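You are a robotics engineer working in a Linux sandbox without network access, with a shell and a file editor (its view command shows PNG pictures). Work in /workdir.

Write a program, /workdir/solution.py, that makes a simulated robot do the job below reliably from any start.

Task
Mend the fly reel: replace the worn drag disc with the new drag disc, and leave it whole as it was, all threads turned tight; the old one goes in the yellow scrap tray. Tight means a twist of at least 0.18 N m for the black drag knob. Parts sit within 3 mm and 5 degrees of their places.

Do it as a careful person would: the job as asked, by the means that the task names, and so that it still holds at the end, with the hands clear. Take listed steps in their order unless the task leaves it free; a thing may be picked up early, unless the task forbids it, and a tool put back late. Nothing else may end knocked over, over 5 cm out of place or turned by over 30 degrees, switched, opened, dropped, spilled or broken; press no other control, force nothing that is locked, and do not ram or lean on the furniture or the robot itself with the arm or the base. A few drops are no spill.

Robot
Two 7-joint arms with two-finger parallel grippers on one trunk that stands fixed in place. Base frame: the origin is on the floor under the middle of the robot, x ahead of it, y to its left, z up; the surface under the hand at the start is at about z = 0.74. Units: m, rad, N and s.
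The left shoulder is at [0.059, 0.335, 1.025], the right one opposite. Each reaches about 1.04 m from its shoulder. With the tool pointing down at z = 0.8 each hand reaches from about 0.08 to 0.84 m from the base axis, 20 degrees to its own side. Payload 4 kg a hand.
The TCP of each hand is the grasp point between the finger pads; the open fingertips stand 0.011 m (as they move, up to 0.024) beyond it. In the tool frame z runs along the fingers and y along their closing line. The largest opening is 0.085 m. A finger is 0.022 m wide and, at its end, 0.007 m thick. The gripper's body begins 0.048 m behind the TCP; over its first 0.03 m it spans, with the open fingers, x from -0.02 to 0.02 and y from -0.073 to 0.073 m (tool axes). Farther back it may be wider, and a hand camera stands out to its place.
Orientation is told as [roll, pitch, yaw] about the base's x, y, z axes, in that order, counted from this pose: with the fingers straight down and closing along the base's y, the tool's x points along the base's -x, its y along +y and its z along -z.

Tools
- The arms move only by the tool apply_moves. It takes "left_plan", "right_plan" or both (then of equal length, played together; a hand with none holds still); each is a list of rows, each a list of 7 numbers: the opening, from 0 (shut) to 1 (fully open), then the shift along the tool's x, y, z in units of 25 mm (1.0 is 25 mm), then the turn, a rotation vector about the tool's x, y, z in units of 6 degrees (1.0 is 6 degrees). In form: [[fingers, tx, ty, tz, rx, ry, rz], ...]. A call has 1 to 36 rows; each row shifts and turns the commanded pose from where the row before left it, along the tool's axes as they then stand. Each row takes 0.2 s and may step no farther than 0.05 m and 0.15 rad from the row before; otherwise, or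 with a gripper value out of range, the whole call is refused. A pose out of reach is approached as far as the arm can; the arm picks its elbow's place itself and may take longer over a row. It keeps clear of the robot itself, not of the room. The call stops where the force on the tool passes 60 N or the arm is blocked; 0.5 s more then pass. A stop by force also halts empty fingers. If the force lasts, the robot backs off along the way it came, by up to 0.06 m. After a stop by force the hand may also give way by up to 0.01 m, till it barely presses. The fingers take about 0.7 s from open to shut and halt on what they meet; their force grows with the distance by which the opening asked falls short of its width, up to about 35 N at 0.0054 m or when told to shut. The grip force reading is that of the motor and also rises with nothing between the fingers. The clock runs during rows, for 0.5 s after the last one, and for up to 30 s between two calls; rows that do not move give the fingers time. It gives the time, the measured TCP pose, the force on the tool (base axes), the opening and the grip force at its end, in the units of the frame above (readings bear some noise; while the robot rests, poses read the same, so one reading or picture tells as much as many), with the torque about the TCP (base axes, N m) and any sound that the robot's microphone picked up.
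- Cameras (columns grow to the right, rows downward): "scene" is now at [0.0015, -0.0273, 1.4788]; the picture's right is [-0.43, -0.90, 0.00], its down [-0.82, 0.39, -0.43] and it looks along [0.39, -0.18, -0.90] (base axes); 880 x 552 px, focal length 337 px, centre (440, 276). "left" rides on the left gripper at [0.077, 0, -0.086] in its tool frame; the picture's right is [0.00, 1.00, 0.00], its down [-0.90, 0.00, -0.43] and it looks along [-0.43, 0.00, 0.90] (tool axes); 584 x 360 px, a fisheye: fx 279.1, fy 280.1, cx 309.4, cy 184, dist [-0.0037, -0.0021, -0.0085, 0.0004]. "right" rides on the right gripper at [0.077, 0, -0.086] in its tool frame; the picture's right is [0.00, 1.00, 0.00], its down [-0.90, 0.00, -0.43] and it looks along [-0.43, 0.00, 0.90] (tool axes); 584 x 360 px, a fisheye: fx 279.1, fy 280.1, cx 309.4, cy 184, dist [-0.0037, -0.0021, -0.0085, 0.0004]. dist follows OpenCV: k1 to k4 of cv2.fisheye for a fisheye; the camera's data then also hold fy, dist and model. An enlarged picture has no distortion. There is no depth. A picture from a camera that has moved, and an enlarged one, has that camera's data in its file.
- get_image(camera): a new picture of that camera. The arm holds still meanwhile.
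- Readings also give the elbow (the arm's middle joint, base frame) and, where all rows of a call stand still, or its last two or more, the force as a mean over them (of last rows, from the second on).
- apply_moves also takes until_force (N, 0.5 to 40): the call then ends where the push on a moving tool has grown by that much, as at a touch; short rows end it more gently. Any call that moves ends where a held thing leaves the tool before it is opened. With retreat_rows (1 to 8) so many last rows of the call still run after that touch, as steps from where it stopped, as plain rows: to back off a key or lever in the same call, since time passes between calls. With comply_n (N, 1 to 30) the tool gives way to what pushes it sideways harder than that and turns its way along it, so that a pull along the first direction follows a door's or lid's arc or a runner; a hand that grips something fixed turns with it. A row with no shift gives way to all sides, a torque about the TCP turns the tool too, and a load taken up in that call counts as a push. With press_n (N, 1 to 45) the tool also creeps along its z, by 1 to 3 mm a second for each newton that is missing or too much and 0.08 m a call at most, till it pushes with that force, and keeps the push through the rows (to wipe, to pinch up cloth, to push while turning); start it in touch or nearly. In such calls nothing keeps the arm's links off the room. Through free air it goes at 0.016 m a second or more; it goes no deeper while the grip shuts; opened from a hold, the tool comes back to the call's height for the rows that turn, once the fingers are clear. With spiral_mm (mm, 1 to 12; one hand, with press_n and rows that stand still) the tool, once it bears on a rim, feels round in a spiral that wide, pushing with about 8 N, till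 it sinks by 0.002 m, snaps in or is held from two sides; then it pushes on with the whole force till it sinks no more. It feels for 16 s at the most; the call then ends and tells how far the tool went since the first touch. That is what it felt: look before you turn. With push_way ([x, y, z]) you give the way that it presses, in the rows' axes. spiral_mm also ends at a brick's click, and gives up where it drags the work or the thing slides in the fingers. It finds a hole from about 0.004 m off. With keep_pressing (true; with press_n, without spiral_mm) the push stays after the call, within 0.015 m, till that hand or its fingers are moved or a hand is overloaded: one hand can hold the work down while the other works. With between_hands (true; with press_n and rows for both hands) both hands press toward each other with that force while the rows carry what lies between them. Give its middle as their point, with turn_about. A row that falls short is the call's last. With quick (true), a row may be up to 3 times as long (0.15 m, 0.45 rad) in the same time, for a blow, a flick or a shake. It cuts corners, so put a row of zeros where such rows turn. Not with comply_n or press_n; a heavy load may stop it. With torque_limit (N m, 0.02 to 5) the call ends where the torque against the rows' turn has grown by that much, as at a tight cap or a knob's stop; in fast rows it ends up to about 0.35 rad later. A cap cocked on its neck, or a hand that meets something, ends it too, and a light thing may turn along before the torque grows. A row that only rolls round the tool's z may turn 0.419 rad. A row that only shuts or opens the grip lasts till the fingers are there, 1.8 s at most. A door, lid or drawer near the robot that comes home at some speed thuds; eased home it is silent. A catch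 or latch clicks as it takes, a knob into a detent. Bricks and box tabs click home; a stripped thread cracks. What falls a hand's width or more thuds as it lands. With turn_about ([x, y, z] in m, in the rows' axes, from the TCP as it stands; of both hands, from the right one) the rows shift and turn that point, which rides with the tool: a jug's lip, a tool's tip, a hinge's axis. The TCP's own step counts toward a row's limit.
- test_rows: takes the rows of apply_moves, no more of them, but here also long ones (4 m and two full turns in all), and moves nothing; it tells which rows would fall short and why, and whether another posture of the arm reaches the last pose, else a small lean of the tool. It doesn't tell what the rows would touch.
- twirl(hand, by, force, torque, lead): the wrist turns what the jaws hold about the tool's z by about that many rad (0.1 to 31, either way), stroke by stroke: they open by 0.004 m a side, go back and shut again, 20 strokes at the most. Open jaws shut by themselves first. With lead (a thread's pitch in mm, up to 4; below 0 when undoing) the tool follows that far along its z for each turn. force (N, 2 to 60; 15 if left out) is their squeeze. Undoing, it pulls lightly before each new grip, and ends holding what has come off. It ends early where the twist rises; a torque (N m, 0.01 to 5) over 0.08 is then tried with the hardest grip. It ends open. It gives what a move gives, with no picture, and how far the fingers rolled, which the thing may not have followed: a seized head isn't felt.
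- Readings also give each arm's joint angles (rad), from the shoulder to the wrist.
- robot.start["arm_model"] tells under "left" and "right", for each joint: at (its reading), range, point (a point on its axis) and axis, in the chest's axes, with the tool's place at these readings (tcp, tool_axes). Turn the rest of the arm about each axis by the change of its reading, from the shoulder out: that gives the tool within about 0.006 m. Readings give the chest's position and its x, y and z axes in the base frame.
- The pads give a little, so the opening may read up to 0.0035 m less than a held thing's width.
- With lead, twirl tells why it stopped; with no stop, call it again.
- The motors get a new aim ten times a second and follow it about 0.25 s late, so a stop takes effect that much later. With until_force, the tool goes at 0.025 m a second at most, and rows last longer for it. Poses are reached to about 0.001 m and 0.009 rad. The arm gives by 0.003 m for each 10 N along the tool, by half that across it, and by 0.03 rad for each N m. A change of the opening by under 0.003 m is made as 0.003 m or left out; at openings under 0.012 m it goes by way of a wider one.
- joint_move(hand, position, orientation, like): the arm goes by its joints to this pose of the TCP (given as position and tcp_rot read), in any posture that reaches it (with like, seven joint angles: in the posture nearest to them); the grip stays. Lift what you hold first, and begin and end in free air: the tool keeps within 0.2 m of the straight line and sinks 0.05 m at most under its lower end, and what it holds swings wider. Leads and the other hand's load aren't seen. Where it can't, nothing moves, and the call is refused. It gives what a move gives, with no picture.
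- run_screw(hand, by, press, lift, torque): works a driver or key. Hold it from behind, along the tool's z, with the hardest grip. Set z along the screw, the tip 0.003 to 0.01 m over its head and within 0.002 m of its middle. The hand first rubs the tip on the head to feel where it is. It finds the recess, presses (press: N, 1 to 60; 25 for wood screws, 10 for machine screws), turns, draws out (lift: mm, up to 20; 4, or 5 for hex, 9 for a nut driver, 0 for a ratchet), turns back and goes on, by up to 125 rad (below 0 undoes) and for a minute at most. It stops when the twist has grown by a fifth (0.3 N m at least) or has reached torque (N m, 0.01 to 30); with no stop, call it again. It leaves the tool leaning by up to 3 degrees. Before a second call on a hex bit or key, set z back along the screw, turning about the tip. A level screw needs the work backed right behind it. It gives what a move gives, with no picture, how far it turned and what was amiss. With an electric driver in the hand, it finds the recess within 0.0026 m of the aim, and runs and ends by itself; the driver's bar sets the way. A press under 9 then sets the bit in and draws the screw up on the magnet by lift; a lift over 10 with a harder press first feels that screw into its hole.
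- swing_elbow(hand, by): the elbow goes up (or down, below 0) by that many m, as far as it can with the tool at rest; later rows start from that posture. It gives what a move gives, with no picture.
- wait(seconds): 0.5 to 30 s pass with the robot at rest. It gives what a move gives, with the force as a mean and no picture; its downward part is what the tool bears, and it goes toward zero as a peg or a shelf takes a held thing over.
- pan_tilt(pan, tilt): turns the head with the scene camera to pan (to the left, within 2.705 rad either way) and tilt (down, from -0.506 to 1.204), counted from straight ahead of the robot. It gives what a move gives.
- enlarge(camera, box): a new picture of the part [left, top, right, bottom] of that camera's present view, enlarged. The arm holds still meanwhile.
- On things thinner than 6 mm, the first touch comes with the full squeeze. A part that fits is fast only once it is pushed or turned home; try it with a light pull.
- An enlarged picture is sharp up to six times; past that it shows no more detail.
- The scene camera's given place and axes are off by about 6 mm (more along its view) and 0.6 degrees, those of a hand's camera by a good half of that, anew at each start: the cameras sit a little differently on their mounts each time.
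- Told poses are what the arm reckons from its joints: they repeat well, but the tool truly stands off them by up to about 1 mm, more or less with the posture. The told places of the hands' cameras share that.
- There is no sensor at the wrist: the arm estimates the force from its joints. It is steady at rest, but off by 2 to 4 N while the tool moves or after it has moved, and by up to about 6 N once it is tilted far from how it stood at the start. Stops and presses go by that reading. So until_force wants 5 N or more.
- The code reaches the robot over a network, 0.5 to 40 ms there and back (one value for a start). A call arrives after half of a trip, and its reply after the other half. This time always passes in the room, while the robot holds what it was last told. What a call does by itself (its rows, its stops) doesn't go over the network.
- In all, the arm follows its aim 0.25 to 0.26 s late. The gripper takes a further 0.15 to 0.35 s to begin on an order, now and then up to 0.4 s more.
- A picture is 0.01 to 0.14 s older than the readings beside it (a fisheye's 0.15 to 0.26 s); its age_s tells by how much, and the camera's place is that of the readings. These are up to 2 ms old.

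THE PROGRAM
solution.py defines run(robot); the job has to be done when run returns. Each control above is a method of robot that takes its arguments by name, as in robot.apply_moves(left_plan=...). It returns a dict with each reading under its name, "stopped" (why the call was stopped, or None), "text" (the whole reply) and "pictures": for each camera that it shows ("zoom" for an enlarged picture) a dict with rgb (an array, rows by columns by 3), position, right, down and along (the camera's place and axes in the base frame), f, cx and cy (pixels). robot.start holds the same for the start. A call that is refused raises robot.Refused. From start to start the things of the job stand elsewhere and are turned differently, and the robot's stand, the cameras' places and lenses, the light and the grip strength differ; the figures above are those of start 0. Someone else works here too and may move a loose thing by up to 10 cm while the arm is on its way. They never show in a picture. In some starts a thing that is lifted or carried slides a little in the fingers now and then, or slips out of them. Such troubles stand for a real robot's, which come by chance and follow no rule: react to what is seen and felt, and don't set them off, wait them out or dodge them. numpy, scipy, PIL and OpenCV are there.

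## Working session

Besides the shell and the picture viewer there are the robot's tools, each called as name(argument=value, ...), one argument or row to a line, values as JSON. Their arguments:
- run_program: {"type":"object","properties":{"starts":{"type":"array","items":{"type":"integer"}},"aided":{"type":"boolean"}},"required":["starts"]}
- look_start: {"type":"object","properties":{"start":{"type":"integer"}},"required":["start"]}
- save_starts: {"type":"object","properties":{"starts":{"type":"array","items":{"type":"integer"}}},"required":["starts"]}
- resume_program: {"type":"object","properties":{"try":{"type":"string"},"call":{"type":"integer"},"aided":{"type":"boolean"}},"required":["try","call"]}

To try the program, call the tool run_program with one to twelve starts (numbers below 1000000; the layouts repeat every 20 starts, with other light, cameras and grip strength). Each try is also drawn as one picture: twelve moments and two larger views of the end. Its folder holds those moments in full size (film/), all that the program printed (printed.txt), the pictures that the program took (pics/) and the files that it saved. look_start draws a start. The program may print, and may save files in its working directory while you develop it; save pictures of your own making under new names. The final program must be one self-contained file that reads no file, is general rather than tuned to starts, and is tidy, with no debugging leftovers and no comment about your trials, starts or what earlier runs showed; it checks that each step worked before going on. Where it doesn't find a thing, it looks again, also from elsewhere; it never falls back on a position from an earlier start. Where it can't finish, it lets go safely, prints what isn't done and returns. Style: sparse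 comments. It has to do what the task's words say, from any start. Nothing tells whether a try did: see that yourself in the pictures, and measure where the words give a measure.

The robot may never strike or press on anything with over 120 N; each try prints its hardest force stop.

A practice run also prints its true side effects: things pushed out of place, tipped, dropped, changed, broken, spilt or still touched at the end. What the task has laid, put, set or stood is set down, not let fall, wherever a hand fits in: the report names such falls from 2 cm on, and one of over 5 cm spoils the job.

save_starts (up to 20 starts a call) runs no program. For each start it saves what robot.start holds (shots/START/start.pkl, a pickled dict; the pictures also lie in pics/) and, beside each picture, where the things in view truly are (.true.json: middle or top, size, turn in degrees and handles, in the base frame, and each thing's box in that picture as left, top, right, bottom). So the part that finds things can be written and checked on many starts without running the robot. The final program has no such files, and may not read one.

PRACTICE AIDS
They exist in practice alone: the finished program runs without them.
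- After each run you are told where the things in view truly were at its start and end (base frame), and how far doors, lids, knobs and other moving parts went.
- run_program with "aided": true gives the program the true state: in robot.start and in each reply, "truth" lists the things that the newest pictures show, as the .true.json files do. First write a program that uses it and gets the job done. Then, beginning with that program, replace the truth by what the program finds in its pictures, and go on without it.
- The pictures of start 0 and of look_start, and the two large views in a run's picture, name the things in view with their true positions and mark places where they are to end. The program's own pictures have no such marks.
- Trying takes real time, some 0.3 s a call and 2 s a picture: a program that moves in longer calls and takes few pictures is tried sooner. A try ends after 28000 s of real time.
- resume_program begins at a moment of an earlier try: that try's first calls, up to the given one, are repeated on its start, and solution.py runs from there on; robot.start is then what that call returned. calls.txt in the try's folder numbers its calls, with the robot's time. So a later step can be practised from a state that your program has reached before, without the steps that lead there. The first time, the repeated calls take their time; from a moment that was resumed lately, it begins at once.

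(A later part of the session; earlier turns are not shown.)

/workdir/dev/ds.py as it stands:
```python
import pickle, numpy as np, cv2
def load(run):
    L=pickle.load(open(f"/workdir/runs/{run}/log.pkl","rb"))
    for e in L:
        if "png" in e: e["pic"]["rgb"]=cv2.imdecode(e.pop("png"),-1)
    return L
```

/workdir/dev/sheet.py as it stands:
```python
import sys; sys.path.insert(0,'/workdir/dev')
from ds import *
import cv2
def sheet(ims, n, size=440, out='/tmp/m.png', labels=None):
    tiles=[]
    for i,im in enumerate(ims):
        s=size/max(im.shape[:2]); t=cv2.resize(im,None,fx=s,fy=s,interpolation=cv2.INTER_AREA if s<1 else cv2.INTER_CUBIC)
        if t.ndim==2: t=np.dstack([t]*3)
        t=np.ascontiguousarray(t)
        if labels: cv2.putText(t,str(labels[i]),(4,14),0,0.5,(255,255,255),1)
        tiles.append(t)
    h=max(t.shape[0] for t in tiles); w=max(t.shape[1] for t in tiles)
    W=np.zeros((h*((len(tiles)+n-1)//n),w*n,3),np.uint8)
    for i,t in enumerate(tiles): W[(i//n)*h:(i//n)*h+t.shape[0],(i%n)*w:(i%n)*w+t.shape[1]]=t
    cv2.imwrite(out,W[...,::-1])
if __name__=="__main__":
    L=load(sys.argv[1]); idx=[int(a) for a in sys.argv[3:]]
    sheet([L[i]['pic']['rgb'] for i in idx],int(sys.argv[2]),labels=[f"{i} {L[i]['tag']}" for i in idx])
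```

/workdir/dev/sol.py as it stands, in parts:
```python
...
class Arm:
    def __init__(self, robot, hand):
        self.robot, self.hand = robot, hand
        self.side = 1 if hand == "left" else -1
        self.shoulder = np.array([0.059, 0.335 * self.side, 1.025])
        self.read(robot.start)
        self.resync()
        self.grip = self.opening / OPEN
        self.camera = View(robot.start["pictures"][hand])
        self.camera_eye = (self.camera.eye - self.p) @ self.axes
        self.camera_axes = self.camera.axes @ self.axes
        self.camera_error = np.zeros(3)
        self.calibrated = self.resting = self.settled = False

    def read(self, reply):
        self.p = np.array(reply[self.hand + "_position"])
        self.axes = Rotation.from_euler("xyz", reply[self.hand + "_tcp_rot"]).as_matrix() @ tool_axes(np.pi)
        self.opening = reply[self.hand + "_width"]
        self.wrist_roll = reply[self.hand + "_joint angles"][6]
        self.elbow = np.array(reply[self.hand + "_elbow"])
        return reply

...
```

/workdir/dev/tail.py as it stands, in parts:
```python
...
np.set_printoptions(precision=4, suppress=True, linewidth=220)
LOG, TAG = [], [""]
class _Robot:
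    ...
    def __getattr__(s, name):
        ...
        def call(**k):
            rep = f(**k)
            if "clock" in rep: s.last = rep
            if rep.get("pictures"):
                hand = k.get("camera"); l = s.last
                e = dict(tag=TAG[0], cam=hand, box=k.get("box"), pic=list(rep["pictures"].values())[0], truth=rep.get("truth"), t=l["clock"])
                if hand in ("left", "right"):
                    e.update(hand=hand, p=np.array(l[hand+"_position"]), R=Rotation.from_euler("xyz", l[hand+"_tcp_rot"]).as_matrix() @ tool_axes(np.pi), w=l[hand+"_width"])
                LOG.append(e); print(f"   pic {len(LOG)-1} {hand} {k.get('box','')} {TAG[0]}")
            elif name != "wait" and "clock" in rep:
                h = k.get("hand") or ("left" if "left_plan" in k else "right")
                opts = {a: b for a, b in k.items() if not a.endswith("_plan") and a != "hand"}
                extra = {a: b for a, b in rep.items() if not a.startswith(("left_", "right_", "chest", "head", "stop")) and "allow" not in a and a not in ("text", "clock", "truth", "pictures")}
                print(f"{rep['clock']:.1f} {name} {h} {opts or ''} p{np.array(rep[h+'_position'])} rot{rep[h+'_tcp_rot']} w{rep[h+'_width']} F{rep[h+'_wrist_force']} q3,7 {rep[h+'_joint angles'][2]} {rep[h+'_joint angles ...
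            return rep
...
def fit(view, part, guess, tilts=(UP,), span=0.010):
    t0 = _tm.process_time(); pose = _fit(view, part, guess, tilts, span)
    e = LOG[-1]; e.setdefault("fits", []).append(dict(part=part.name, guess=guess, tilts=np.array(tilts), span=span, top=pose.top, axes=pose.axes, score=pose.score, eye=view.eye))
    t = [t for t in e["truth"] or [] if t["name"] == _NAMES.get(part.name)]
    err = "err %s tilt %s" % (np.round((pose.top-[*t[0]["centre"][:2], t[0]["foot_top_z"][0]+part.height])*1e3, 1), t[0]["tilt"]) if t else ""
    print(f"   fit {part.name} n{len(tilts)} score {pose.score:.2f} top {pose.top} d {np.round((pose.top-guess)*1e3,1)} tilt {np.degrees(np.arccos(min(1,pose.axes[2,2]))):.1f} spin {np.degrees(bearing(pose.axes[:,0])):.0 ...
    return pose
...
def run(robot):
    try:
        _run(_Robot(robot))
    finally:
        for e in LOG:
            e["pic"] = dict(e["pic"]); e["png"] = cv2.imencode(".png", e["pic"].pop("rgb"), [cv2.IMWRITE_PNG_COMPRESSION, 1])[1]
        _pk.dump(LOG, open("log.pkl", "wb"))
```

run_program(
  starts=[3,4,5,7,8,9,20,22],
  aided=true,
)

```text
start 3: the program crashed; ended at 1 s after 2 calls; force stops 0; side effects: none; picture: runs/012_start3/film.png
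truly, at the start (base frame, m): fly reel frame middle [0.551, 0.078, 0.774], turned -110.0 degrees; new drag disc middle [0.625, 0.24, 0.761], turned -90.0 degrees; gold reel spool middle [0.538, 0.082, 0.794], turned -110.0 degrees; black drag knob middle [0.538, 0.082, 0.814], turned -110.0 degrees; worn tray top [0.651, -0.13, 0.744], turned -94.0 degrees; yellow scrap tray middle [0.651, -0.13, 0.751], turned -94.0 degrees; reel parts board middle [0.66, 0.295, 0.751], turned -90.0 degrees; orange club t-shirt middle [0.739, -0.436, 0.779], its own corners (two of the hem, then the upper outer ends) [[0.642, -0.451, 0.746], [0.732, -0.469, 0.746], [0.812, -0.499, 0.745], [0.703, -0.354, 0.745]], the middle of its top edge [0.838, -0.399, 0.755], 21% lying open; shirt basket middle [0.74, -0.44, 0.772], turned -90.0 degrees
truly, at the end (base frame, m): fly reel frame middle [0.551, 0.078, 0.774], turned -110.0 degrees; new drag disc middle [0.625, 0.24, 0.761], turned -90.0 degrees; gold reel spool middle [0.538, 0.082, 0.794], turned -110.0 degrees; black drag knob middle [0.538, 0.082, 0.814], turned -110.0 degrees; worn tray top [0.651, -0.13, 0.744], turned -94.0 degrees; yellow scrap tray middle [0.651, -0.13, 0.751], turned -94.0 degrees; reel parts board middle [0.66, 0.295, 0.751], turned -90.0 degrees; orange club t-shirt middle [0.739, -0.436, 0.779], its own corners (two of the hem, then the upper outer ends) [[0.642, -0.451, 0.746], [0.732, -0.469, 0.746], [0.812, -0.499, 0.745], [0.703, -0.354, 0.745]], the middle of its top edge [0.838, -0.399, 0.755], 21% lying open; shirt basket middle [0.74, -0.44, 0.772], turned -90.0 degrees
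1.1 pan_tilt right {'pan': 0.0, 'tilt': 0.9} p[ 0.5205 -0.1567  1.0267] rot[-0.002, 0.0, 0.002] w0.0851 F[0.3, 0.4, 0.1] q3,7 -0.644 2.529 ey -0.34  
Traceback (most recent call last):
  File "solution.py", line 484, in run
    _run(_Robot(robot))
    ~~~~^^^^^^^^^^^^^^^
  File "solution.py", line 424, in run
    L.rest(); R.rest()
    ~~~~~~^^
  File "solution.py", line 401, in rest
    self.go(np.array([0.35, 0.38 * self.side, 1.0]), 0.0)
    ~~~~~~~^^^^^^^^^^^^^^^^^^^^^^^^^^^^^^^^^^^^^^^^^^^^^^
  File "solution.py", line 368, in go
    touched = self.play([[self.grip, *(shift @ a / count / 0.025),
  File "solution.py", line 350, in play
    reply = self.read(self.robot.apply_moves(**{self.hand + "_plan": rows[i:i + 36]}, **options))
                      ~~~~~~~~~~~~~~~~~~~~~~^^^^^^^^^^^^^^^^^^^^^^^^^^^^^^^^^^^^^^^^^^^^^^^^^^^^
  File "solution.py", line 457, in call
    rep = f(**k)
Refused: 1.0011764705882351 is not a number from 0 to 1

start 4: the program crashed; ended at 64 s after 41 calls; force stops 0; side effects: none; picture: runs/012_start4/film.png
truly, at the start (base frame, m): fly reel frame middle [0.681, -0.021, 0.774], turned -80.0 degrees; new drag disc middle [0.675, 0.14, 0.761], turned -90.0 degrees; gold reel spool middle [0.667, -0.023, 0.794], turned -80.0 degrees; black drag knob middle [0.667, -0.023, 0.814], turned -80.0 degrees; worn tray top [0.743, -0.197, 0.744], turned -91.0 degrees; yellow scrap tray middle [0.743, -0.197, 0.751], turned -91.0 degrees; reel parts board middle [0.71, 0.195, 0.751], turned -90.0 degrees
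truly, at the end (base frame, m): fly reel frame middle [0.681, -0.021, 0.774], turned -80.0 degrees; new drag disc middle [0.675, 0.14, 0.761], turned -90.0 degrees; gold reel spool middle [0.667, -0.023, 0.794], turned -80.0 degrees; black drag knob middle [0.667, -0.023, 0.814], turned -80.0 degrees; worn tray top [0.743, -0.197, 0.744], turned -91.0 degrees
319 -1.428 ey -0.19  
   pic 5 right [261, 114, 360, 207] calib drag knob
31.1 apply_moves right  p[ 0.6256 -0.0446  0.8686] rot[0.004, 0.499, -2.669] w0.085 F[-0.5, 0.3, -0.3] q3,7 -0.447 -0.651 ey -0.29  
   pic 6 right [259, 113, 359, 213] calib drag knob
33.5 apply_moves right  p[ 0.6377 -0.0384  0.8794] rot[0.0, 0.248, -2.669] w0.085 F[0.1, -0.5, -0.7] q3,7 -0.614 -0.382 ey -0.29  
   pic 7 right [258, 113, 358, 213] calib drag knob
36.1 apply_moves right  p[ 0.6366 -0.0379  0.8796] rot[0.002, 0.248, -2.669] w0.085 F[0.0, -1.4, -0.5] q3,7 -0.613 -0.386 ey -0.29  
39.5 apply_moves right  p[ 0.3496 -0.3795  0.9993] rot[-0.007, 0.004, 3.138] w0.085 F[0.2, 0.4, -0.8] q3,7 -0.658 0.143 ey -0.35  
42.6 apply_moves left  p[0.6555 0.1365 0.8257] rot[0.0, 0.0, -2.967] w0.085 F[1.0, 0.2, 2.3] q3,7 -0.154 -0.569 ey 0.25  
   pic 8 left [247, 103, 369, 217] calib new disc
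   pic 9 left  wide new disc
45.8 apply_moves left  p[0.6647 0.1244 0.825 ] rot[-0.002, -0.003, -2.149] w0.085 F[1.6, -1.2, 2.7] q3,7 0.042 -1.297 ey 0.22  
   pic 10 left [246, 104, 368, 217] calib new disc
51.6 apply_moves left  p[0.6757 0.1603 0.8256] rot[0.0, -0.002, 1.534] w0.085 F[3.2, -1.2, 0.5] q3,7 -0.524 1.086 ey 0.31  
   pic 11 left [247, 101, 370, 216] calib new disc
56.2 apply_moves left  p[0.6318 0.1546 0.8086] rot[0.0, 0.503, 2.84] w0.085 F[0.3, 0.6, 2.7] q3,7 -0.037 -0.204 ey 0.26  
   pic 12 left [248, 106, 371, 228] calib new disc
58.5 apply_moves left  p[0.6423 0.1504 0.8181] rot[0.0, 0.25, 2.836] w0.085 F[0.6, -1.3, 1.9] q3,7 -0.176 -0.157 ey 0.28  
   pic 13 left [247, 101, 369, 223] calib new disc
60.7 apply_moves left  p[0.6425 0.15   0.8796] rot[0.002, 0.253, 2.836] w0.085 F[2.0, 0.6, 2.2] q3,7 -0.199 -0.134 ey 0.29  
63.6 apply_moves left  p[0.3497 0.3796 1.0005] rot[-0.002, 0.002, -3.142] w0.085 F[2.3, -1.5, 2.7] q3,7 -0.105 0.168 ey 0.34  
Traceback (most recent call last):
  File "solution.py", line 484, in run
    _run(_Robot(robot))
    ~~~~^^^^^^^^^^^^^^^
  File "solution.py", line 441, in run
    P = top("yellow scrap tray"); az = R.azimuth(P); way = leaning(az, 0.15)
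  File "solution.py", line 429, in <lambda>
    top = lambda n: np.array([*T[n]["centre"][:2], T[n]["foot_top_z"][1]])
                               ~^^^
KeyError: 'yellow scrap tray'

start 5: the program crashed; ended at 1 s after 2 calls; force stops 0; side effects: none; picture: runs/012_start5/film.png
truly, at the start (base frame, m): fly reel frame middle [0.509, 0.069, 0.774], turned -60.0 degrees; new drag disc middle [0.575, 0.24, 0.761], turned -90.0 degrees; gold reel spool middle [0.497, 0.062, 0.794], turned -60.0 degrees; black drag knob middle [0.497, 0.062, 0.814], turned -60.0 degrees; worn tray top [0.625, -0.154, 0.744], turned -92.0 degrees; yellow scrap tray middle [0.625, -0.154, 0.751], turned -92.0 degrees; reel parts board middle [0.61, 0.295, 0.751], turned -90.0 degrees; orange club t-shirt middle [0.689, -0.436, 0.779], its own corners (two of the hem, then the upper outer ends) [[0.592, -0.452, 0.746], [0.681, -0.469, 0.746], [0.762, -0.5, 0.745], [0.653, -0.355, 0.745]], the middle of its top edge [0.788, -0.399, 0.755], 21% lying open; shirt basket middle [0.69, -0.44, 0.772], turned -90.0 degrees
truly, at the end (base frame, m): fly reel frame middle [0.509, 0.069, 0.774], turned -60.0 degrees; new drag disc middle [0.575, 0.24, 0.761], turned -90.0 degrees; gold reel spool middle [0.497, 0.062, 0.794], turned -60.0 degrees; black drag knob middle [0.497, 0.062, 0.814], turned -60.0 degrees; worn tray top [0.625, -0.154, 0.744], turned -92.0 degrees; yellow scrap tray middle [0.625, -0.154, 0.751], turned -92.0 degrees; reel parts board middle [0.61, 0.295, 0.751], turned -90.0 degrees; orange club t-shirt middle [0.689, -0.436, 0.779], its own corners (two of the hem, then the upper outer ends) [[0.592, -0.452, 0.746], [0.681, -0.469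, 0.746], [0.762, -0.5, 0.745], [0.653, -0.355, 0.745]], the middle of its top edge [0.788, -0.399, 0.755], 21% lying open; shirt basket middle [0.69, -0.44, 0.772], turned -90.0 degrees
1.3 pan_tilt right {'pan': 0.0, 'tilt': 0.9} p[ 0.5112 -0.1843  1.0235] rot[0.0, 0.0, 0.0] w0.0851 F[-0.2, -0.1, -0.2] q3,7 -0.813 2.503 ey -0.37  
Traceback (most recent call last):
  File "solution.py", line 484, in run
    _run(_Robot(robot))
    ~~~~^^^^^^^^^^^^^^^
  File "solution.py", line 424, in run
    L.rest(); R.rest()
    ~~~~~~^^
  File "solution.py", line 401, in rest
    self.go(np.array([0.35, 0.38 * self.side, 1.0]), 0.0)
    ~~~~~~~^^^^^^^^^^^^^^^^^^^^^^^^^^^^^^^^^^^^^^^^^^^^^^
  File "solution.py", line 368, in go
    touched = self.play([[self.grip, *(shift @ a / count / 0.025),
  File "solution.py", line 350, in play
    reply = self.read(self.robot.apply_moves(**{self.hand + "_plan": rows[i:i + 36]}, **options))
                      ~~~~~~~~~~~~~~~~~~~~~~^^^^^^^^^^^^^^^^^^^^^^^^^^^^^^^^^^^^^^^^^^^^^^^^^^^^
  File "solution.py", line 457, in call
    rep = f(**k)
Refused: 1.0011764705882351 is not a number from 0 to 1

start 7: the program crashed; ended at 1 s after 2 calls; force stops 0; side effects: none; picture: runs/012_start7/film.png
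truly, at the start (base frame, m): fly reel frame middle [0.679, 0.034, 0.774], turned -94.0 degrees; new drag disc middle [0.643, 0.185, 0.761], turned -86.0 degrees; gold reel spool middle [0.665, 0.034, 0.794], turned -94.0 degrees; black drag knob middle [0.665, 0.034, 0.814], turned -94.0 degrees; worn tray top [0.669, -0.178, 0.744], turned -90.0 degrees; yellow scrap tray middle [0.669, -0.178, 0.751], turned -90.0 degrees; reel parts board middle [0.674, 0.242, 0.751], turned -86.0 degrees
truly, at the end (base frame, m): fly reel frame middle [0.679, 0.034, 0.774], turned -94.0 degrees; new drag disc middle [0.643, 0.185, 0.761], turned -86.0 degrees; gold reel spool middle [0.665, 0.034, 0.794], turned -94.0 degrees; black drag knob middle [0.665, 0.034, 0.814], turned -94.0 degrees; worn tray top [0.669, -0.178, 0.744], turned -90.0 degrees; yellow scrap tray middle [0.669, -0.178, 0.751], turned -90.0 degrees; reel parts board middle [0.674, 0.242, 0.751], turned -86.0 degrees
1.1 pan_tilt right {'pan': 0.0, 'tilt': 0.9} p[ 0.5153 -0.1705  1.0161] rot[-0.002, 0.002, -0.002] w0.0853 F[0.2, 0.4, 0.2] q3,7 -0.735 2.505 ey -0.36  
Traceback (most recent call last):
  File "solution.py", line 484, in run
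    _run(_Robot(robot))
    ~~~~^^^^^^^^^^^^^^^
  File "solution.py", line 424, in run
    L.rest(); R.rest()
    ~~~~~~^^
  File "solution.py", line 401, in rest
    self.go(np.array([0.35, 0.38 * self.side, 1.0]), 0.0)
    ~~~~~~~^^^^^^^^^^^^^^^^^^^^^^^^^^^^^^^^^^^^^^^^^^^^^^
  File "solution.py", line 368, in go
    touched = self.play([[self.grip, *(shift @ a / count / 0.025),
  File "solution.py", line 350, in play
    reply = self.read(self.robot.apply_moves(**{self.hand + "_plan": rows[i:i + 36]}, **options))
                      ~~~~~~~~~~~~~~~~~~~~~~^^^^^^^^^^^^^^^^^^^^^^^^^^^^^^^^^^^^^^^^^^^^^^^^^^^^
  File "solution.py", line 457, in call
    rep = f(**k)
Refused: 1.0035294117647058 is not a number from 0 to 1

start 8: the program crashed; ended at 1 s after 2 calls; force stops 0; side effects: none; picture: runs/012_start8/film.png
truly, at the start (base frame, m): fly reel frame middle [0.592, 0.08, 0.774], turned -96.0 degrees; new drag disc middle [0.633, 0.237, 0.761], turned -85.0 degrees; gold reel spool middle [0.579, 0.082, 0.794], turned -96.0 degrees; black drag knob middle [0.579, 0.082, 0.814], turned -96.0 degrees; worn tray top [0.677, -0.107, 0.744], turned -78.0 degrees; yellow scrap tray middle [0.677, -0.107, 0.751], turned -78.0 degrees; reel parts board middle [0.663, 0.294, 0.751], turned -85.0 degrees
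truly, at the end (base frame, m): fly reel frame middle [0.592, 0.08, 0.774], turned -96.0 degrees; new drag disc middle [0.633, 0.237, 0.761], turned -85.0 degrees; gold reel spool middle [0.579, 0.082, 0.794], turned -96.0 degrees; black drag knob middle [0.579, 0.082, 0.814], turned -96.0 degrees; worn tray top [0.677, -0.107, 0.744], turned -78.0 degrees; yellow scrap tray middle [0.677, -0.107, 0.751], turned -78.0 degrees; reel parts board middle [0.663, 0.294, 0.751], turned -85.0 degrees
1.1 pan_tilt right {'pan': 0.0, 'tilt': 0.9} p[ 0.5332 -0.1067  1.0188] rot[0.0, 0.0, 0.0] w0.0851 F[0.0, 0.0, 0.3] q3,7 -0.613 2.452 ey -0.31  
Traceback (most recent call last):
  File "solution.py", line 484, in run
    _run(_Robot(robot))
    ~~~~^^^^^^^^^^^^^^^
  File "solution.py", line 424, in run
    L.rest(); R.rest()
    ~~~~~~^^
  File "solution.py", line 401, in rest
    self.go(np.array([0.35, 0.38 * self.side, 1.0]), 0.0)
    ~~~~~~~^^^^^^^^^^^^^^^^^^^^^^^^^^^^^^^^^^^^^^^^^^^^^^
  File "solution.py", line 368, in go
    touched = self.play([[self.grip, *(shift @ a / count / 0.025),
  File "solution.py", line 350, in play
    reply = self.read(self.robot.apply_moves(**{self.hand + "_plan": rows[i:i + 36]}, **options))
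                      ~~~~~~~~~~~~~~~~~~~~~~^^^^^^^^^^^^^^^^^^^^^^^^^^^^^^^^^^^^^^^^^^^^^^^^^^^^
  File "solution.py", line 457, in call
    rep = f(**k)
Refused: 1.0011764705882351 is not a number from 0 to 1

start 9: the program crashed; ended at 1 s after 2 calls; force stops 0; side effects: none; picture: runs/012_start9/film.png
truly, at the start (base frame, m): fly reel frame middle [0.561, -0.05, 0.774], turned -83.0 degrees; new drag disc middle [0.576, 0.134, 0.761], turned -90.0 degrees; gold reel spool middle [0.548, -0.052, 0.794], turned -83.0 degrees; black drag knob middle [0.548, -0.052, 0.814], turned -83.0 degrees; worn tray top [0.651, -0.252, 0.744], turned -107.0 degrees; reel parts board middle [0.611, 0.189, 0.751], turned -90.0 degrees; yellow scrap tray middle [0.651, -0.252, 0.751], turned -107.0 degrees; fly reel leaflet middle [0.848, 0.036, 0.873], turned -86.0 degrees; orange club t-shirt middle [0.689, -0.536, 0.779], its own corners (two of the hem, then the upper outer ends) [[0.593, -0.551, 0.746], [0.682, -0.569, 0.746], [0.762, -0.599, 0.745], [0.653, -0.454, 0.745]], the middle of its top edge [0.788, -0.499, 0.755], 21% lying open; shirt basket middle [0.69, -0.54, 0.772], turned -90.0 degrees
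truly, at the end (base frame, m): fly reel frame middle [0.561, -0.05, 0.774], turned -83.0 degrees; new drag disc middle [0.576, 0.134, 0.761], turned -90.0 degrees; gold reel spool middle [0.548, -0.052, 0.794], turned -83.0 degrees; black drag knob middle [0.548, -0.052, 0.814], turned -83.0 degrees; worn tray top [0.651, -0.252, 0.744], turned -107.0 degrees; reel parts board middle [0.611, 0.189, 0.751], turned -90.0 degrees; yellow scrap tray middle [0.651, -0.252, 0.751], turned -107.0 degrees; fly reel leaflet middle [0.848, 0.036, 0.873], turned -86.0 degrees; orange club t-shirt middle [0.689, -0.536, 0.779], its own corners (two of the hem, then the upper outer ends) [[0.593, -0.551, 0.746], [0.682, -0.569, 0.746], [0.762, -0.599, 0.745], [0.653, -0.454, 0.745]], the middle of its top edge [0.788, -0.499, 0.755], 21% lying open; shirt basket middle [0.69, -0.54, 0.772], turned -90.0 degrees
1.4 pan_tilt right {'pan': 0.0, 'tilt': 0.9} p[ 0.4723 -0.2696  1.0215] rot[0.0, -0.004, 0.0] w0.0853 F[-0.1, 0.0, -0.1] q3,7 -1.422 2.346 ey -0.50  
Traceback (most recent call last):
  File "solution.py", line 484, in run
    _run(_Robot(robot))
    ~~~~^^^^^^^^^^^^^^^
  File "solution.py", line 424, in run
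    L.rest(); R.rest()
    ~~~~~~^^
  File "solution.py", line 401, in rest
    self.go(np.array([0.35, 0.38 * self.side, 1.0]), 0.0)
    ~~~~~~~^^^^^^^^^^^^^^^^^^^^^^^^^^^^^^^^^^^^^^^^^^^^^^
  File "solution.py", line 368, in go
    touched = self.play([[self.grip, *(shift @ a / count / 0.025),
  File "solution.py", line 350, in play
    reply = self.read(self.robot.apply_moves(**{self.hand + "_plan": rows[i:i + 36]}, **options))
                      ~~~~~~~~~~~~~~~~~~~~~~^^^^^^^^^^^^^^^^^^^^^^^^^^^^^^^^^^^^^^^^^^^^^^^^^^^^
  File "solution.py", line 457, in call
    rep = f(**k)
Refused: 1.0035294117647058 is not a number from 0 to 1

start 20: the program crashed; ended at 1 s after 2 calls; force stops 0; side effects: none; picture: runs/012_start20/film.png
truly, at the start (base frame, m): fly reel frame middle [0.538, 0.026, 0.774], turned -118.0 degrees; new drag disc middle [0.575, 0.19, 0.761], turned -90.0 degrees; gold reel spool middle [0.526, 0.032, 0.794], turned -118.0 degrees; black drag knob middle [0.526, 0.032, 0.814], turned -118.0 degrees; worn tray top [0.629, -0.199, 0.744], turned -70.0 degrees; reel parts board middle [0.61, 0.245, 0.751], turned -90.0 degrees; yellow scrap tray middle [0.629, -0.199, 0.751], turned -70.0 degrees; orange club t-shirt middle [0.689, -0.486, 0.779], its own corners (two of the hem, then the upper outer ends) [[0.593, -0.501, 0.746], [0.682, -0.519, 0.746], [0.762, -0.549, 0.745], [0.653, -0.404, 0.745]], the middle of its top edge [0.788, -0.449, 0.755], 21% lying open; shirt basket middle [0.69, -0.49, 0.772], turned -90.0 degrees
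truly, at the end (base frame, m): fly reel frame middle [0.538, 0.026, 0.774], turned -118.0 degrees; new drag disc middle [0.575, 0.19, 0.761], turned -90.0 degrees; gold reel spool middle [0.526, 0.032, 0.794], turned -118.0 degrees; black drag knob middle [0.526, 0.032, 0.814], turned -118.0 degrees; worn tray top [0.629, -0.199, 0.744], turned -70.0 degrees; reel parts board middle [0.61, 0.245, 0.751], turned -90.0 degrees; yellow scrap tray middle [0.629, -0.199, 0.751], turned -70.0 degrees; orange club t-shirt middle [0.689, -0.486, 0.779], its own corners (two of the hem, then the upper outer ends) [[0.593, -0.501, 0.746], [0.682, -0.519, 0.746], [0.762, -0.549, 0.745], [0.653, -0.404, 0.745]], the middle of its top edge [0.788, -0.449, 0.755], 21% lying open; shirt basket middle [0.69, -0.49, 0.772], turned -90.0 degrees
1.1 pan_tilt right {'pan': 0.0, 'tilt': 0.9} p[ 0.4955 -0.2226  1.0097] rot[0.0, 0.0, 0.004] w0.0853 F[0.5, -0.1, 0.0] q3,7 -0.941 2.513 ey -0.41  
Traceback (most recent call last):
  File "solution.py", line 484, in run
    _run(_Robot(robot))
    ~~~~^^^^^^^^^^^^^^^
  File "solution.py", line 424, in run
    L.rest(); R.rest()
    ~~~~~~^^
  File "solution.py", line 401, in rest
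    self.go(np.array([0.35, 0.38 * self.side, 1.0]), 0.0)
    ~~~~~~~^^^^^^^^^^^^^^^^^^^^^^^^^^^^^^^^^^^^^^^^^^^^^^
  File "solution.py", line 368, in go
    touched = self.play([[self.grip, *(shift @ a / count / 0.025),
  File "solution.py", line 350, in play
    reply = self.read(self.robot.apply_moves(**{self.hand + "_plan": rows[i:i + 36]}, **options))
                      ~~~~~~~~~~~~~~~~~~~~~~^^^^^^^^^^^^^^^^^^^^^^^^^^^^^^^^^^^^^^^^^^^^^^^^^^^^
  File "solution.py", line 457, in call
    rep = f(**k)
Refused: 1.0035294117647058 is not a number from 0 to 1

start 22: the program crashed; ended at 1 s after 2 calls; force stops 0; side effects: none; picture: runs/012_start22/film.png
truly, at the start (base frame, m): fly reel frame middle [0.672, 0.136, 0.774], turned -96.0 degrees; new drag disc middle [0.675, 0.29, 0.761], turned -90.0 degrees; gold reel spool middle [0.658, 0.138, 0.794], turned -96.0 degrees; black drag knob middle [0.658, 0.138, 0.814], turned -96.0 degrees; worn tray top [0.745, -0.088, 0.744], turned -121.0 degrees; reel parts board middle [0.71, 0.345, 0.751], turned -90.0 degrees; yellow scrap tray middle [0.745, -0.088, 0.751], turned -121.0 degrees
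truly, at the end (base frame, m): fly reel frame middle [0.672, 0.136, 0.774], turned -96.0 degrees; new drag disc middle [0.675, 0.29, 0.761], turned -90.0 degrees; gold reel spool middle [0.658, 0.138, 0.794], turned -96.0 degrees; black drag knob middle [0.658, 0.138, 0.814], turned -96.0 degrees; worn tray top [0.745, -0.088, 0.744], turned -121.0 degrees; reel parts board middle [0.71, 0.345, 0.751], turned -90.0 degrees; yellow scrap tray middle [0.745, -0.088, 0.751], turned -121.0 degrees
1.1 pan_tilt right {'pan': 0.0, 'tilt': 0.9} p[ 0.4553 -0.0617  1.0143] rot[-0.002, -0.001, 0.003] w0.0852 F[0.0, -0.1, 0.0] q3,7 -0.375 2.403 ey -0.27  
Traceback (most recent call last):
  File "solution.py", line 484, in run
    _run(_Robot(robot))
    ~~~~^^^^^^^^^^^^^^^
  File "solution.py", line 424, in run
    L.rest(); R.rest()
    ~~~~~~^^
  File "solution.py", line 401, in rest
    self.go(np.array([0.35, 0.38 * self.side, 1.0]), 0.0)
    ~~~~~~~^^^^^^^^^^^^^^^^^^^^^^^^^^^^^^^^^^^^^^^^^^^^^^
  File "solution.py", line 368, in go
    touched = self.play([[self.grip, *(shift @ a / count / 0.025),
  File "solution.py", line 350, in play
    reply = self.read(self.robot.apply_moves(**{self.hand + "_plan": rows[i:i + 36]}, **options))
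                      ~~~~~~~~~~~~~~~~~~~~~~^^^^^^^^^^^^^^^^^^^^^^^^^^^^^^^^^^^^^^^^^^^^^^^^^^^^
  File "solution.py", line 457, in call
    rep = f(**k)
Refused: 1.0023529411764704 is not a number from 0 to 1
```

```bash
cd /workdir && sed -i 's|self.grip = self.opening / OPEN|self.grip = min(1.0, self.opening / OPEN)|' dev/sol.py && head -12 runs/012_start4/printed.txt | cut -c1-220; python3 - <<'E'
import sys; sys.path.insert(0,'dev')
from sheet import *
L=load("012_start4"); sheet([L[i]['pic']['rgb'] for i in (0,1)],2,size=880); print([t['name'] for t in L[0]['truth']],[t['name'] for t in L[1]['truth']])
E
```

```text
1.1 pan_tilt right {'pan': 0.0, 'tilt': 0.9} p[ 0.4975 -0.2195  1.0169] rot[0.0, -0.002, 0.0] w0.085 F[0.0, 0.0, -0.1] q3,7 -1.068 2.44 ey -0.42  
6.6 apply_moves left  p[0.3499 0.3801 0.9997] rot[0.001, -0.002, 3.14] w0.085 F[0.0, -1.3, 1.5] q3,7 -0.147 0.175 ey 0.34  
12.2 apply_moves right  p[ 0.3496 -0.3802  0.9989] rot[-0.002, 0.004, 3.142] w0.085 F[-0.7, -0.7, -0.2] q3,7 -0.426 0.161 ey -0.34  
   pic 0 scene  
   pic 1 scene [226, 203, 629, 403] 
16.4 apply_moves right  p[ 0.6478 -0.0272  0.8865] rot[0.003, 0.003, -2.97] w0.085 F[0.0, -1.3, -0.5] q3,7 -0.463 -0.476 ey -0.22  
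   pic 2 right [258, 114, 358, 207] calib drag knob
   pic 3 right  wide drag knob
20.7 apply_moves right  p[ 0.672  -0.0437  0.8856] rot[-0.002, 0.0, -1.365] w0.085 F[-1.0, -0.3, -0.3] q3,7 -0.709 1.121 ey -0.24  
   pic 4 right [258, 111, 359, 204] calib drag knob
26.5 apply_moves right  p[ 0.6542 -0.0088  0.8861] rot[-0.004, -0.002, 2.312] w0.085 F[0.6, -1.0, 0.3] q3,7 -0.319 -1.428 ey -0.19  
   pic 5 right [261, 114, 360, 207] calib drag knob
['fly reel frame', 'new drag disc', 'gold reel spool', 'black drag knob', 'worn tray'] ['fly reel frame', 'new drag disc', 'gold reel spool', 'black drag knob', 'worn tray']
```

View /tmp/m.png

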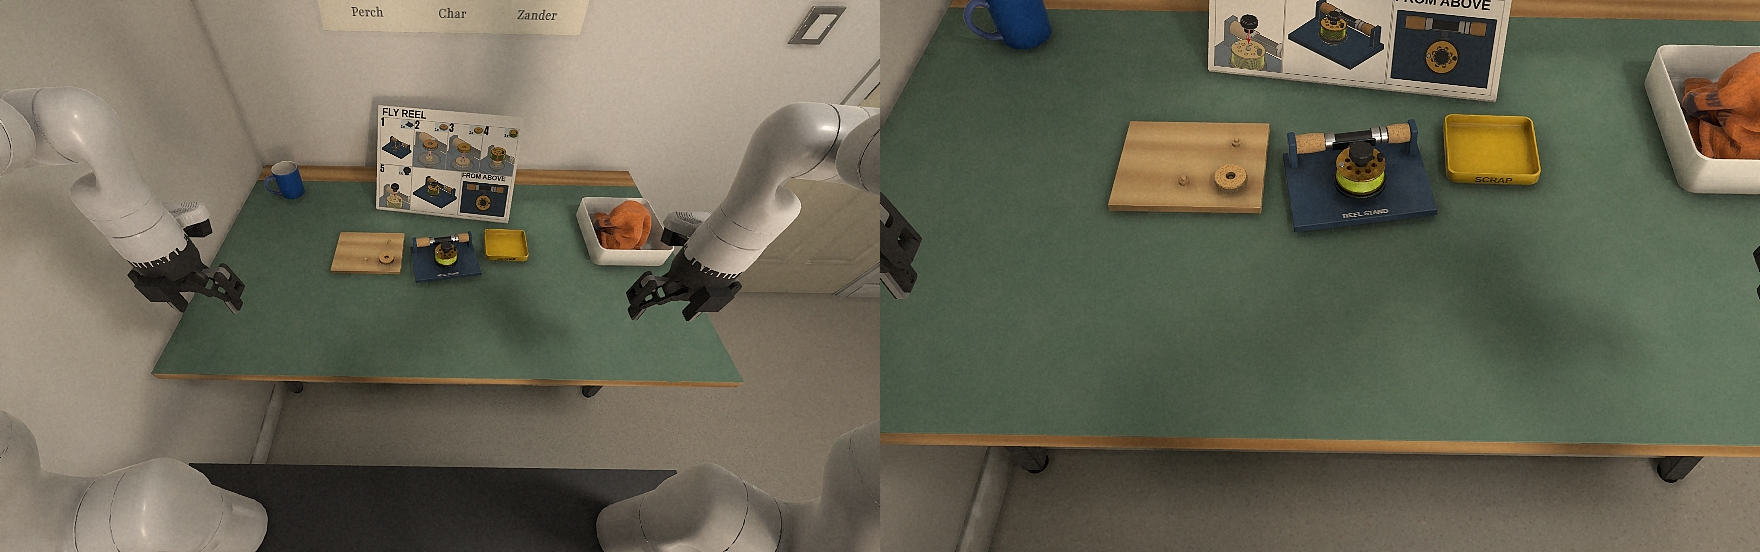

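```bash
cd /workdir && sed -i 's|P = top("yellow scrap tray")|P = np.array(T["worn tray"]["top"])|' dev/job0.py && python3 - <<'E'
s=open('/workdir/dev/tail.py').read()
s=s.replace('''        _pk.dump(LOG, open("log.pkl", "wb"))''','''        _pk.dump(LOG, open("log.pkl", "wb"))
        open("trace.txt", "w").write("\\n".join(_LINES))''')
s=s.replace('''LOG, TAG = [], [""]''','''LOG, TAG, _LINES = [], [""], []
import builtins as _b
def _p(text): _LINES.append(text)
def print(*a): _LINES.append("SAYS " + " ".join(map(str, a))); _b.print(*a)''')
s=s.replace('print(f"   pic','_p(f"   pic').replace('''print(f"{rep['clock']''','''_p(f"{rep['clock']''').replace('print(f"   fit','_p(f"   fit')
open('/workdir/dev/tail.py','w').write(s)
E
cat dev/sol.py dev/job0.py dev/tail.py > solution.py && python3 -c "import solution"
```

```text
(no output)
```

run_program(
  starts=[3,5,7,8,9,22],
  aided=true,
)

```text
start 3: the program ran to its end; ended at 63 s after 45 calls; force stops 0; side effects: none; picture: runs/013_start3/film.png
truly, at the start (base frame, m): fly reel frame middle [0.551, 0.078, 0.774], turned -110.0 degrees; new drag disc middle [0.625, 0.24, 0.761], turned -90.0 degrees; gold reel spool middle [0.538, 0.082, 0.794], turned -110.0 degrees; black drag knob middle [0.538, 0.082, 0.814], turned -110.0 degrees; worn tray top [0.651, -0.13, 0.744], turned -94.0 degrees; yellow scrap tray middle [0.651, -0.13, 0.751], turned -94.0 degrees; reel parts board middle [0.66, 0.295, 0.751], turned -90.0 degrees; orange club t-shirt middle [0.739, -0.436, 0.779], its own corners (two of the hem, then the upper outer ends) [[0.642, -0.451, 0.746], [0.732, -0.469, 0.746], [0.812, -0.499, 0.745], [0.703, -0.354, 0.745]], the middle of its top edge [0.838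, -0.399, 0.755], 21% lying open; shirt basket middle [0.74, -0.44, 0.772], turned -90.0 degrees
truly, at the end (base frame, m): fly reel frame middle [0.551, 0.078, 0.774], turned -110.0 degrees; new drag disc middle [0.625, 0.24, 0.761], turned -90.0 degrees; gold reel spool middle [0.538, 0.082, 0.794], turned -110.0 degrees; black drag knob middle [0.538, 0.082, 0.814], turned -110.0 degrees; worn tray top [0.651, -0.13, 0.744], turned -94.0 degrees; yellow scrap tray middle [0.651, -0.13, 0.751], turned -94.0 degrees; orange club t-shirt middle [0.739, -0.436, 0.779], its own corners (two of the hem, then the upper outer ends) [[0.642, -0.451, 0.746], [0.732, -0.469, 0.746], [0.812, -0.499, 0.745], [0.703, -0.354, 0.745]], the middle of its top edge [0.838, -0.399, 0.755], 21% lying open; shirt basket middle [0.74, -0.44, 0.772], turned -90.0 degrees; fly reel leaflet middle [0.939, 0.026, 0.873], turned -82.0 degrees; reel parts board middle [0.66, 0.295, 0.751], turned -90.0 degrees

start 5: the program ran to its end; ended at 62 s after 45 calls; force stops 0; side effects: none; picture: runs/013_start5/film.png
truly, at the start (base frame, m): fly reel frame middle [0.509, 0.069, 0.774], turned -60.0 degrees; new drag disc middle [0.575, 0.24, 0.761], turned -90.0 degrees; gold reel spool middle [0.497, 0.062, 0.794], turned -60.0 degrees; black drag knob middle [0.497, 0.062, 0.814], turned -60.0 degrees; worn tray top [0.625, -0.154, 0.744], turned -92.0 degrees; yellow scrap tray middle [0.625, -0.154, 0.751], turned -92.0 degrees; reel parts board middle [0.61, 0.295, 0.751], turned -90.0 degrees; orange club t-shirt middle [0.689, -0.436, 0.779], its own corners (two of the hem, then the upper outer ends) [[0.592, -0.452, 0.746], [0.681, -0.469,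 0.746], [0.762, -0.5, 0.745], [0.653, -0.355, 0.745]], the middle of its top edge [0.788, -0.399, 0.755], 21% lying open; shirt basket middle [0.69, -0.44, 0.772], turned -90.0 degrees
truly, at the end (base frame, m): fly reel frame middle [0.509, 0.069, 0.774], turned -60.0 degrees; new drag disc middle [0.575, 0.24, 0.761], turned -90.0 degrees; gold reel spool middle [0.497, 0.062, 0.794], turned -60.0 degrees; black drag knob middle [0.497, 0.062, 0.814], turned -60.0 degrees; worn tray top [0.625, -0.154, 0.744], turned -92.0 degrees; yellow scrap tray middle [0.625, -0.154, 0.751], turned -92.0 degrees; orange club t-shirt middle [0.689, -0.436, 0.779], its own corners (two of the hem, then the upper outer ends) [[0.592, -0.452, 0.746], [0.681, -0.469, 0.746], [0.762, -0.5, 0.745], [0.653, -0.355, 0.745]], the middle of its top edge [0.788, -0.399, 0.755], 21% lying open; shirt basket middle [0.69, -0.44, 0.772], turned -90.0 degrees; fly reel leaflet middle [0.852, 0.095, 0.873], turned -104.0 degrees; reel parts board middle [0.61, 0.295, 0.751], turned -90.0 degrees

start 7: the program ran to its end; ended at 63 s after 45 calls; force stops 0; side effects: none; picture: runs/013_start7/film.png
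truly, at the start (base frame, m): fly reel frame middle [0.679, 0.034, 0.774], turned -94.0 degrees; new drag disc middle [0.643, 0.185, 0.761], turned -86.0 degrees; gold reel spool middle [0.665, 0.034, 0.794], turned -94.0 degrees; black drag knob middle [0.665, 0.034, 0.814], turned -94.0 degrees; worn tray top [0.669, -0.178, 0.744], turned -90.0 degrees; yellow scrap tray middle [0.669, -0.178, 0.751], turned -90.0 degrees; reel parts board middle [0.674, 0.242, 0.751], turned -86.0 degrees
truly, at the end (base frame, m): fly reel frame middle [0.679, 0.034, 0.774], turned -94.0 degrees; new drag disc middle [0.643, 0.185, 0.761], turned -86.0 degrees; gold reel spool middle [0.665, 0.034, 0.794], turned -94.0 degrees; black drag knob middle [0.665, 0.034, 0.814], turned -94.0 degrees; worn tray top [0.669, -0.178, 0.744], turned -90.0 degrees; yellow scrap tray middle [0.669, -0.178, 0.751], turned -90.0 degrees; fly reel leaflet middle [0.893, 0.027, 0.873], turned -93.0 degrees; orange club t-shirt middle [0.739, -0.486, 0.779], its own corners (two of the hem, then the upper outer ends) [[0.643, -0.501, 0.746], [0.732, -0.519, 0.746], [0.812, -0.549, 0.745], [0.703, -0.404, 0.745]], the middle of its top edge [0.838, -0.449, 0.755], 21% lying open; shirt basket middle [0.74, -0.49, 0.772], turned -90.0 degrees; reel parts board middle [0.674, 0.242, 0.751], turned -86.0 degrees

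start 8: the program ran to its end; ended at 61 s after 45 calls; force stops 0; side effects: none; picture: runs/013_start8/film.png
truly, at the start (base frame, m): fly reel frame middle [0.592, 0.08, 0.774], turned -96.0 degrees; new drag disc middle [0.633, 0.237, 0.761], turned -85.0 degrees; gold reel spool middle [0.579, 0.082, 0.794], turned -96.0 degrees; black drag knob middle [0.579, 0.082, 0.814], turned -96.0 degrees; worn tray top [0.677, -0.107, 0.744], turned -78.0 degrees; yellow scrap tray middle [0.677, -0.107, 0.751], turned -78.0 degrees; reel parts board middle [0.663, 0.294, 0.751], turned -85.0 degrees
truly, at the end (base frame, m): fly reel frame middle [0.592, 0.08, 0.774], turned -96.0 degrees; new drag disc middle [0.633, 0.237, 0.761], turned -85.0 degrees; gold reel spool middle [0.579, 0.082, 0.794], turned -96.0 degrees; black drag knob middle [0.579, 0.082, 0.814], turned -96.0 degrees; worn tray top [0.677, -0.107, 0.744], turned -78.0 degrees; yellow scrap tray middle [0.677, -0.107, 0.751], turned -78.0 degrees; orange club t-shirt middle [0.739, -0.436, 0.779], its own corners (two of the hem, then the upper outer ends) [[0.642, -0.452, 0.746], [0.731, -0.469, 0.746], [0.812, -0.5, 0.745], [0.703, -0.355, 0.745]], the middle of its top edge [0.838, -0.399, 0.755], 21% lying open; fly reel leaflet middle [0.903, 0.126, 0.873], turned -84.0 degrees; shirt basket middle [0.74, -0.44, 0.772], turned -90.0 degrees; reel parts board middle [0.663, 0.294, 0.751], turned -85.0 degrees

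start 9: the program ran to its end; ended at 68 s after 47 calls; force stops 0; side effects: none; picture: runs/013_start9/film.png
truly, at the start (base frame, m): fly reel frame middle [0.561, -0.05, 0.774], turned -83.0 degrees; new drag disc middle [0.576, 0.134, 0.761], turned -90.0 degrees; gold reel spool middle [0.548, -0.052, 0.794], turned -83.0 degrees; black drag knob middle [0.548, -0.052, 0.814], turned -83.0 degrees; worn tray top [0.651, -0.252, 0.744], turned -107.0 degrees; reel parts board middle [0.611, 0.189, 0.751], turned -90.0 degrees; yellow scrap tray middle [0.651, -0.252, 0.751], turned -107.0 degrees; fly reel leaflet middle [0.848, 0.036, 0.873], turned -86.0 degrees; orange club t-shirt middle [0.689, -0.536, 0.779], its own corners (two of the hem, then the upper outer ends) [[0.593, -0.551, 0.746], [0.682, -0.569, 0.746], [0.762, -0.599, 0.745], [0.653, -0.454, 0.745]], the middle of its top edge [0.788, -0.499, 0.755], 21% lying open; shirt basket middle [0.69, -0.54, 0.772], turned -90.0 degrees
truly, at the end (base frame, m): fly reel frame middle [0.561, -0.05, 0.774], turned -83.0 degrees; new drag disc middle [0.576, 0.134, 0.761], turned -90.0 degrees; gold reel spool middle [0.548, -0.052, 0.794], turned -83.0 degrees; black drag knob middle [0.548, -0.052, 0.814], turned -83.0 degrees; worn tray top [0.651, -0.252, 0.744], turned -107.0 degrees; yellow scrap tray middle [0.651, -0.252, 0.751], turned -107.0 degrees; orange club t-shirt middle [0.689, -0.536, 0.779], its own corners (two of the hem, then the upper outer ends) [[0.593, -0.551, 0.746], [0.682, -0.569, 0.746], [0.762, -0.599, 0.745], [0.653, -0.454, 0.745]], the middle of its top edge [0.788, -0.499, 0.755], 21% lying open; shirt basket middle [0.69, -0.54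, 0.772], turned -90.0 degrees; fly reel leaflet middle [0.848, 0.036, 0.873], turned -86.0 degrees; reel parts board middle [0.611, 0.189, 0.751], turned -90.0 degrees

start 22: the program ran to its end; ended at 64 s after 45 calls; force stops 0; side effects: none; picture: runs/013_start22/film.png
truly, at the start (base frame, m): fly reel frame middle [0.672, 0.136, 0.774], turned -96.0 degrees; new drag disc middle [0.675, 0.29, 0.761], turned -90.0 degrees; gold reel spool middle [0.658, 0.138, 0.794], turned -96.0 degrees; black drag knob middle [0.658, 0.138, 0.814], turned -96.0 degrees; worn tray top [0.745, -0.088, 0.744], turned -121.0 degrees; reel parts board middle [0.71, 0.345, 0.751], turned -90.0 degrees; yellow scrap tray middle [0.745, -0.088, 0.751], turned -121.0 degrees
truly, at the end (base frame, m): fly reel frame middle [0.672, 0.136, 0.774], turned -96.0 degrees; new drag disc middle [0.675, 0.29, 0.761], turned -90.0 degrees; gold reel spool middle [0.658, 0.138, 0.794], turned -96.0 degrees; black drag knob middle [0.658, 0.138, 0.814], turned -96.0 degrees; worn tray top [0.745, -0.088, 0.744], turned -121.0 degrees; yellow scrap tray middle [0.745, -0.088, 0.751], turned -121.0 degrees; orange club t-shirt middle [0.789, -0.386, 0.779], its own corners (two of the hem, then the upper outer ends) [[0.692, -0.401, 0.746], [0.782, -0.419, 0.746], [0.862, -0.449, 0.745], [0.753, -0.304, 0.745]], the middle of its top edge [0.888, -0.349, 0.755], 21% lying open; shirt basket middle [0.79, -0.39, 0.772], turned -90.0 degrees; fly reel leaflet middle [0.982, 0.107, 0.873], turned -78.0 degrees; reel parts board middle [0.71, 0.345, 0.751], turned -90.0 degrees
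```

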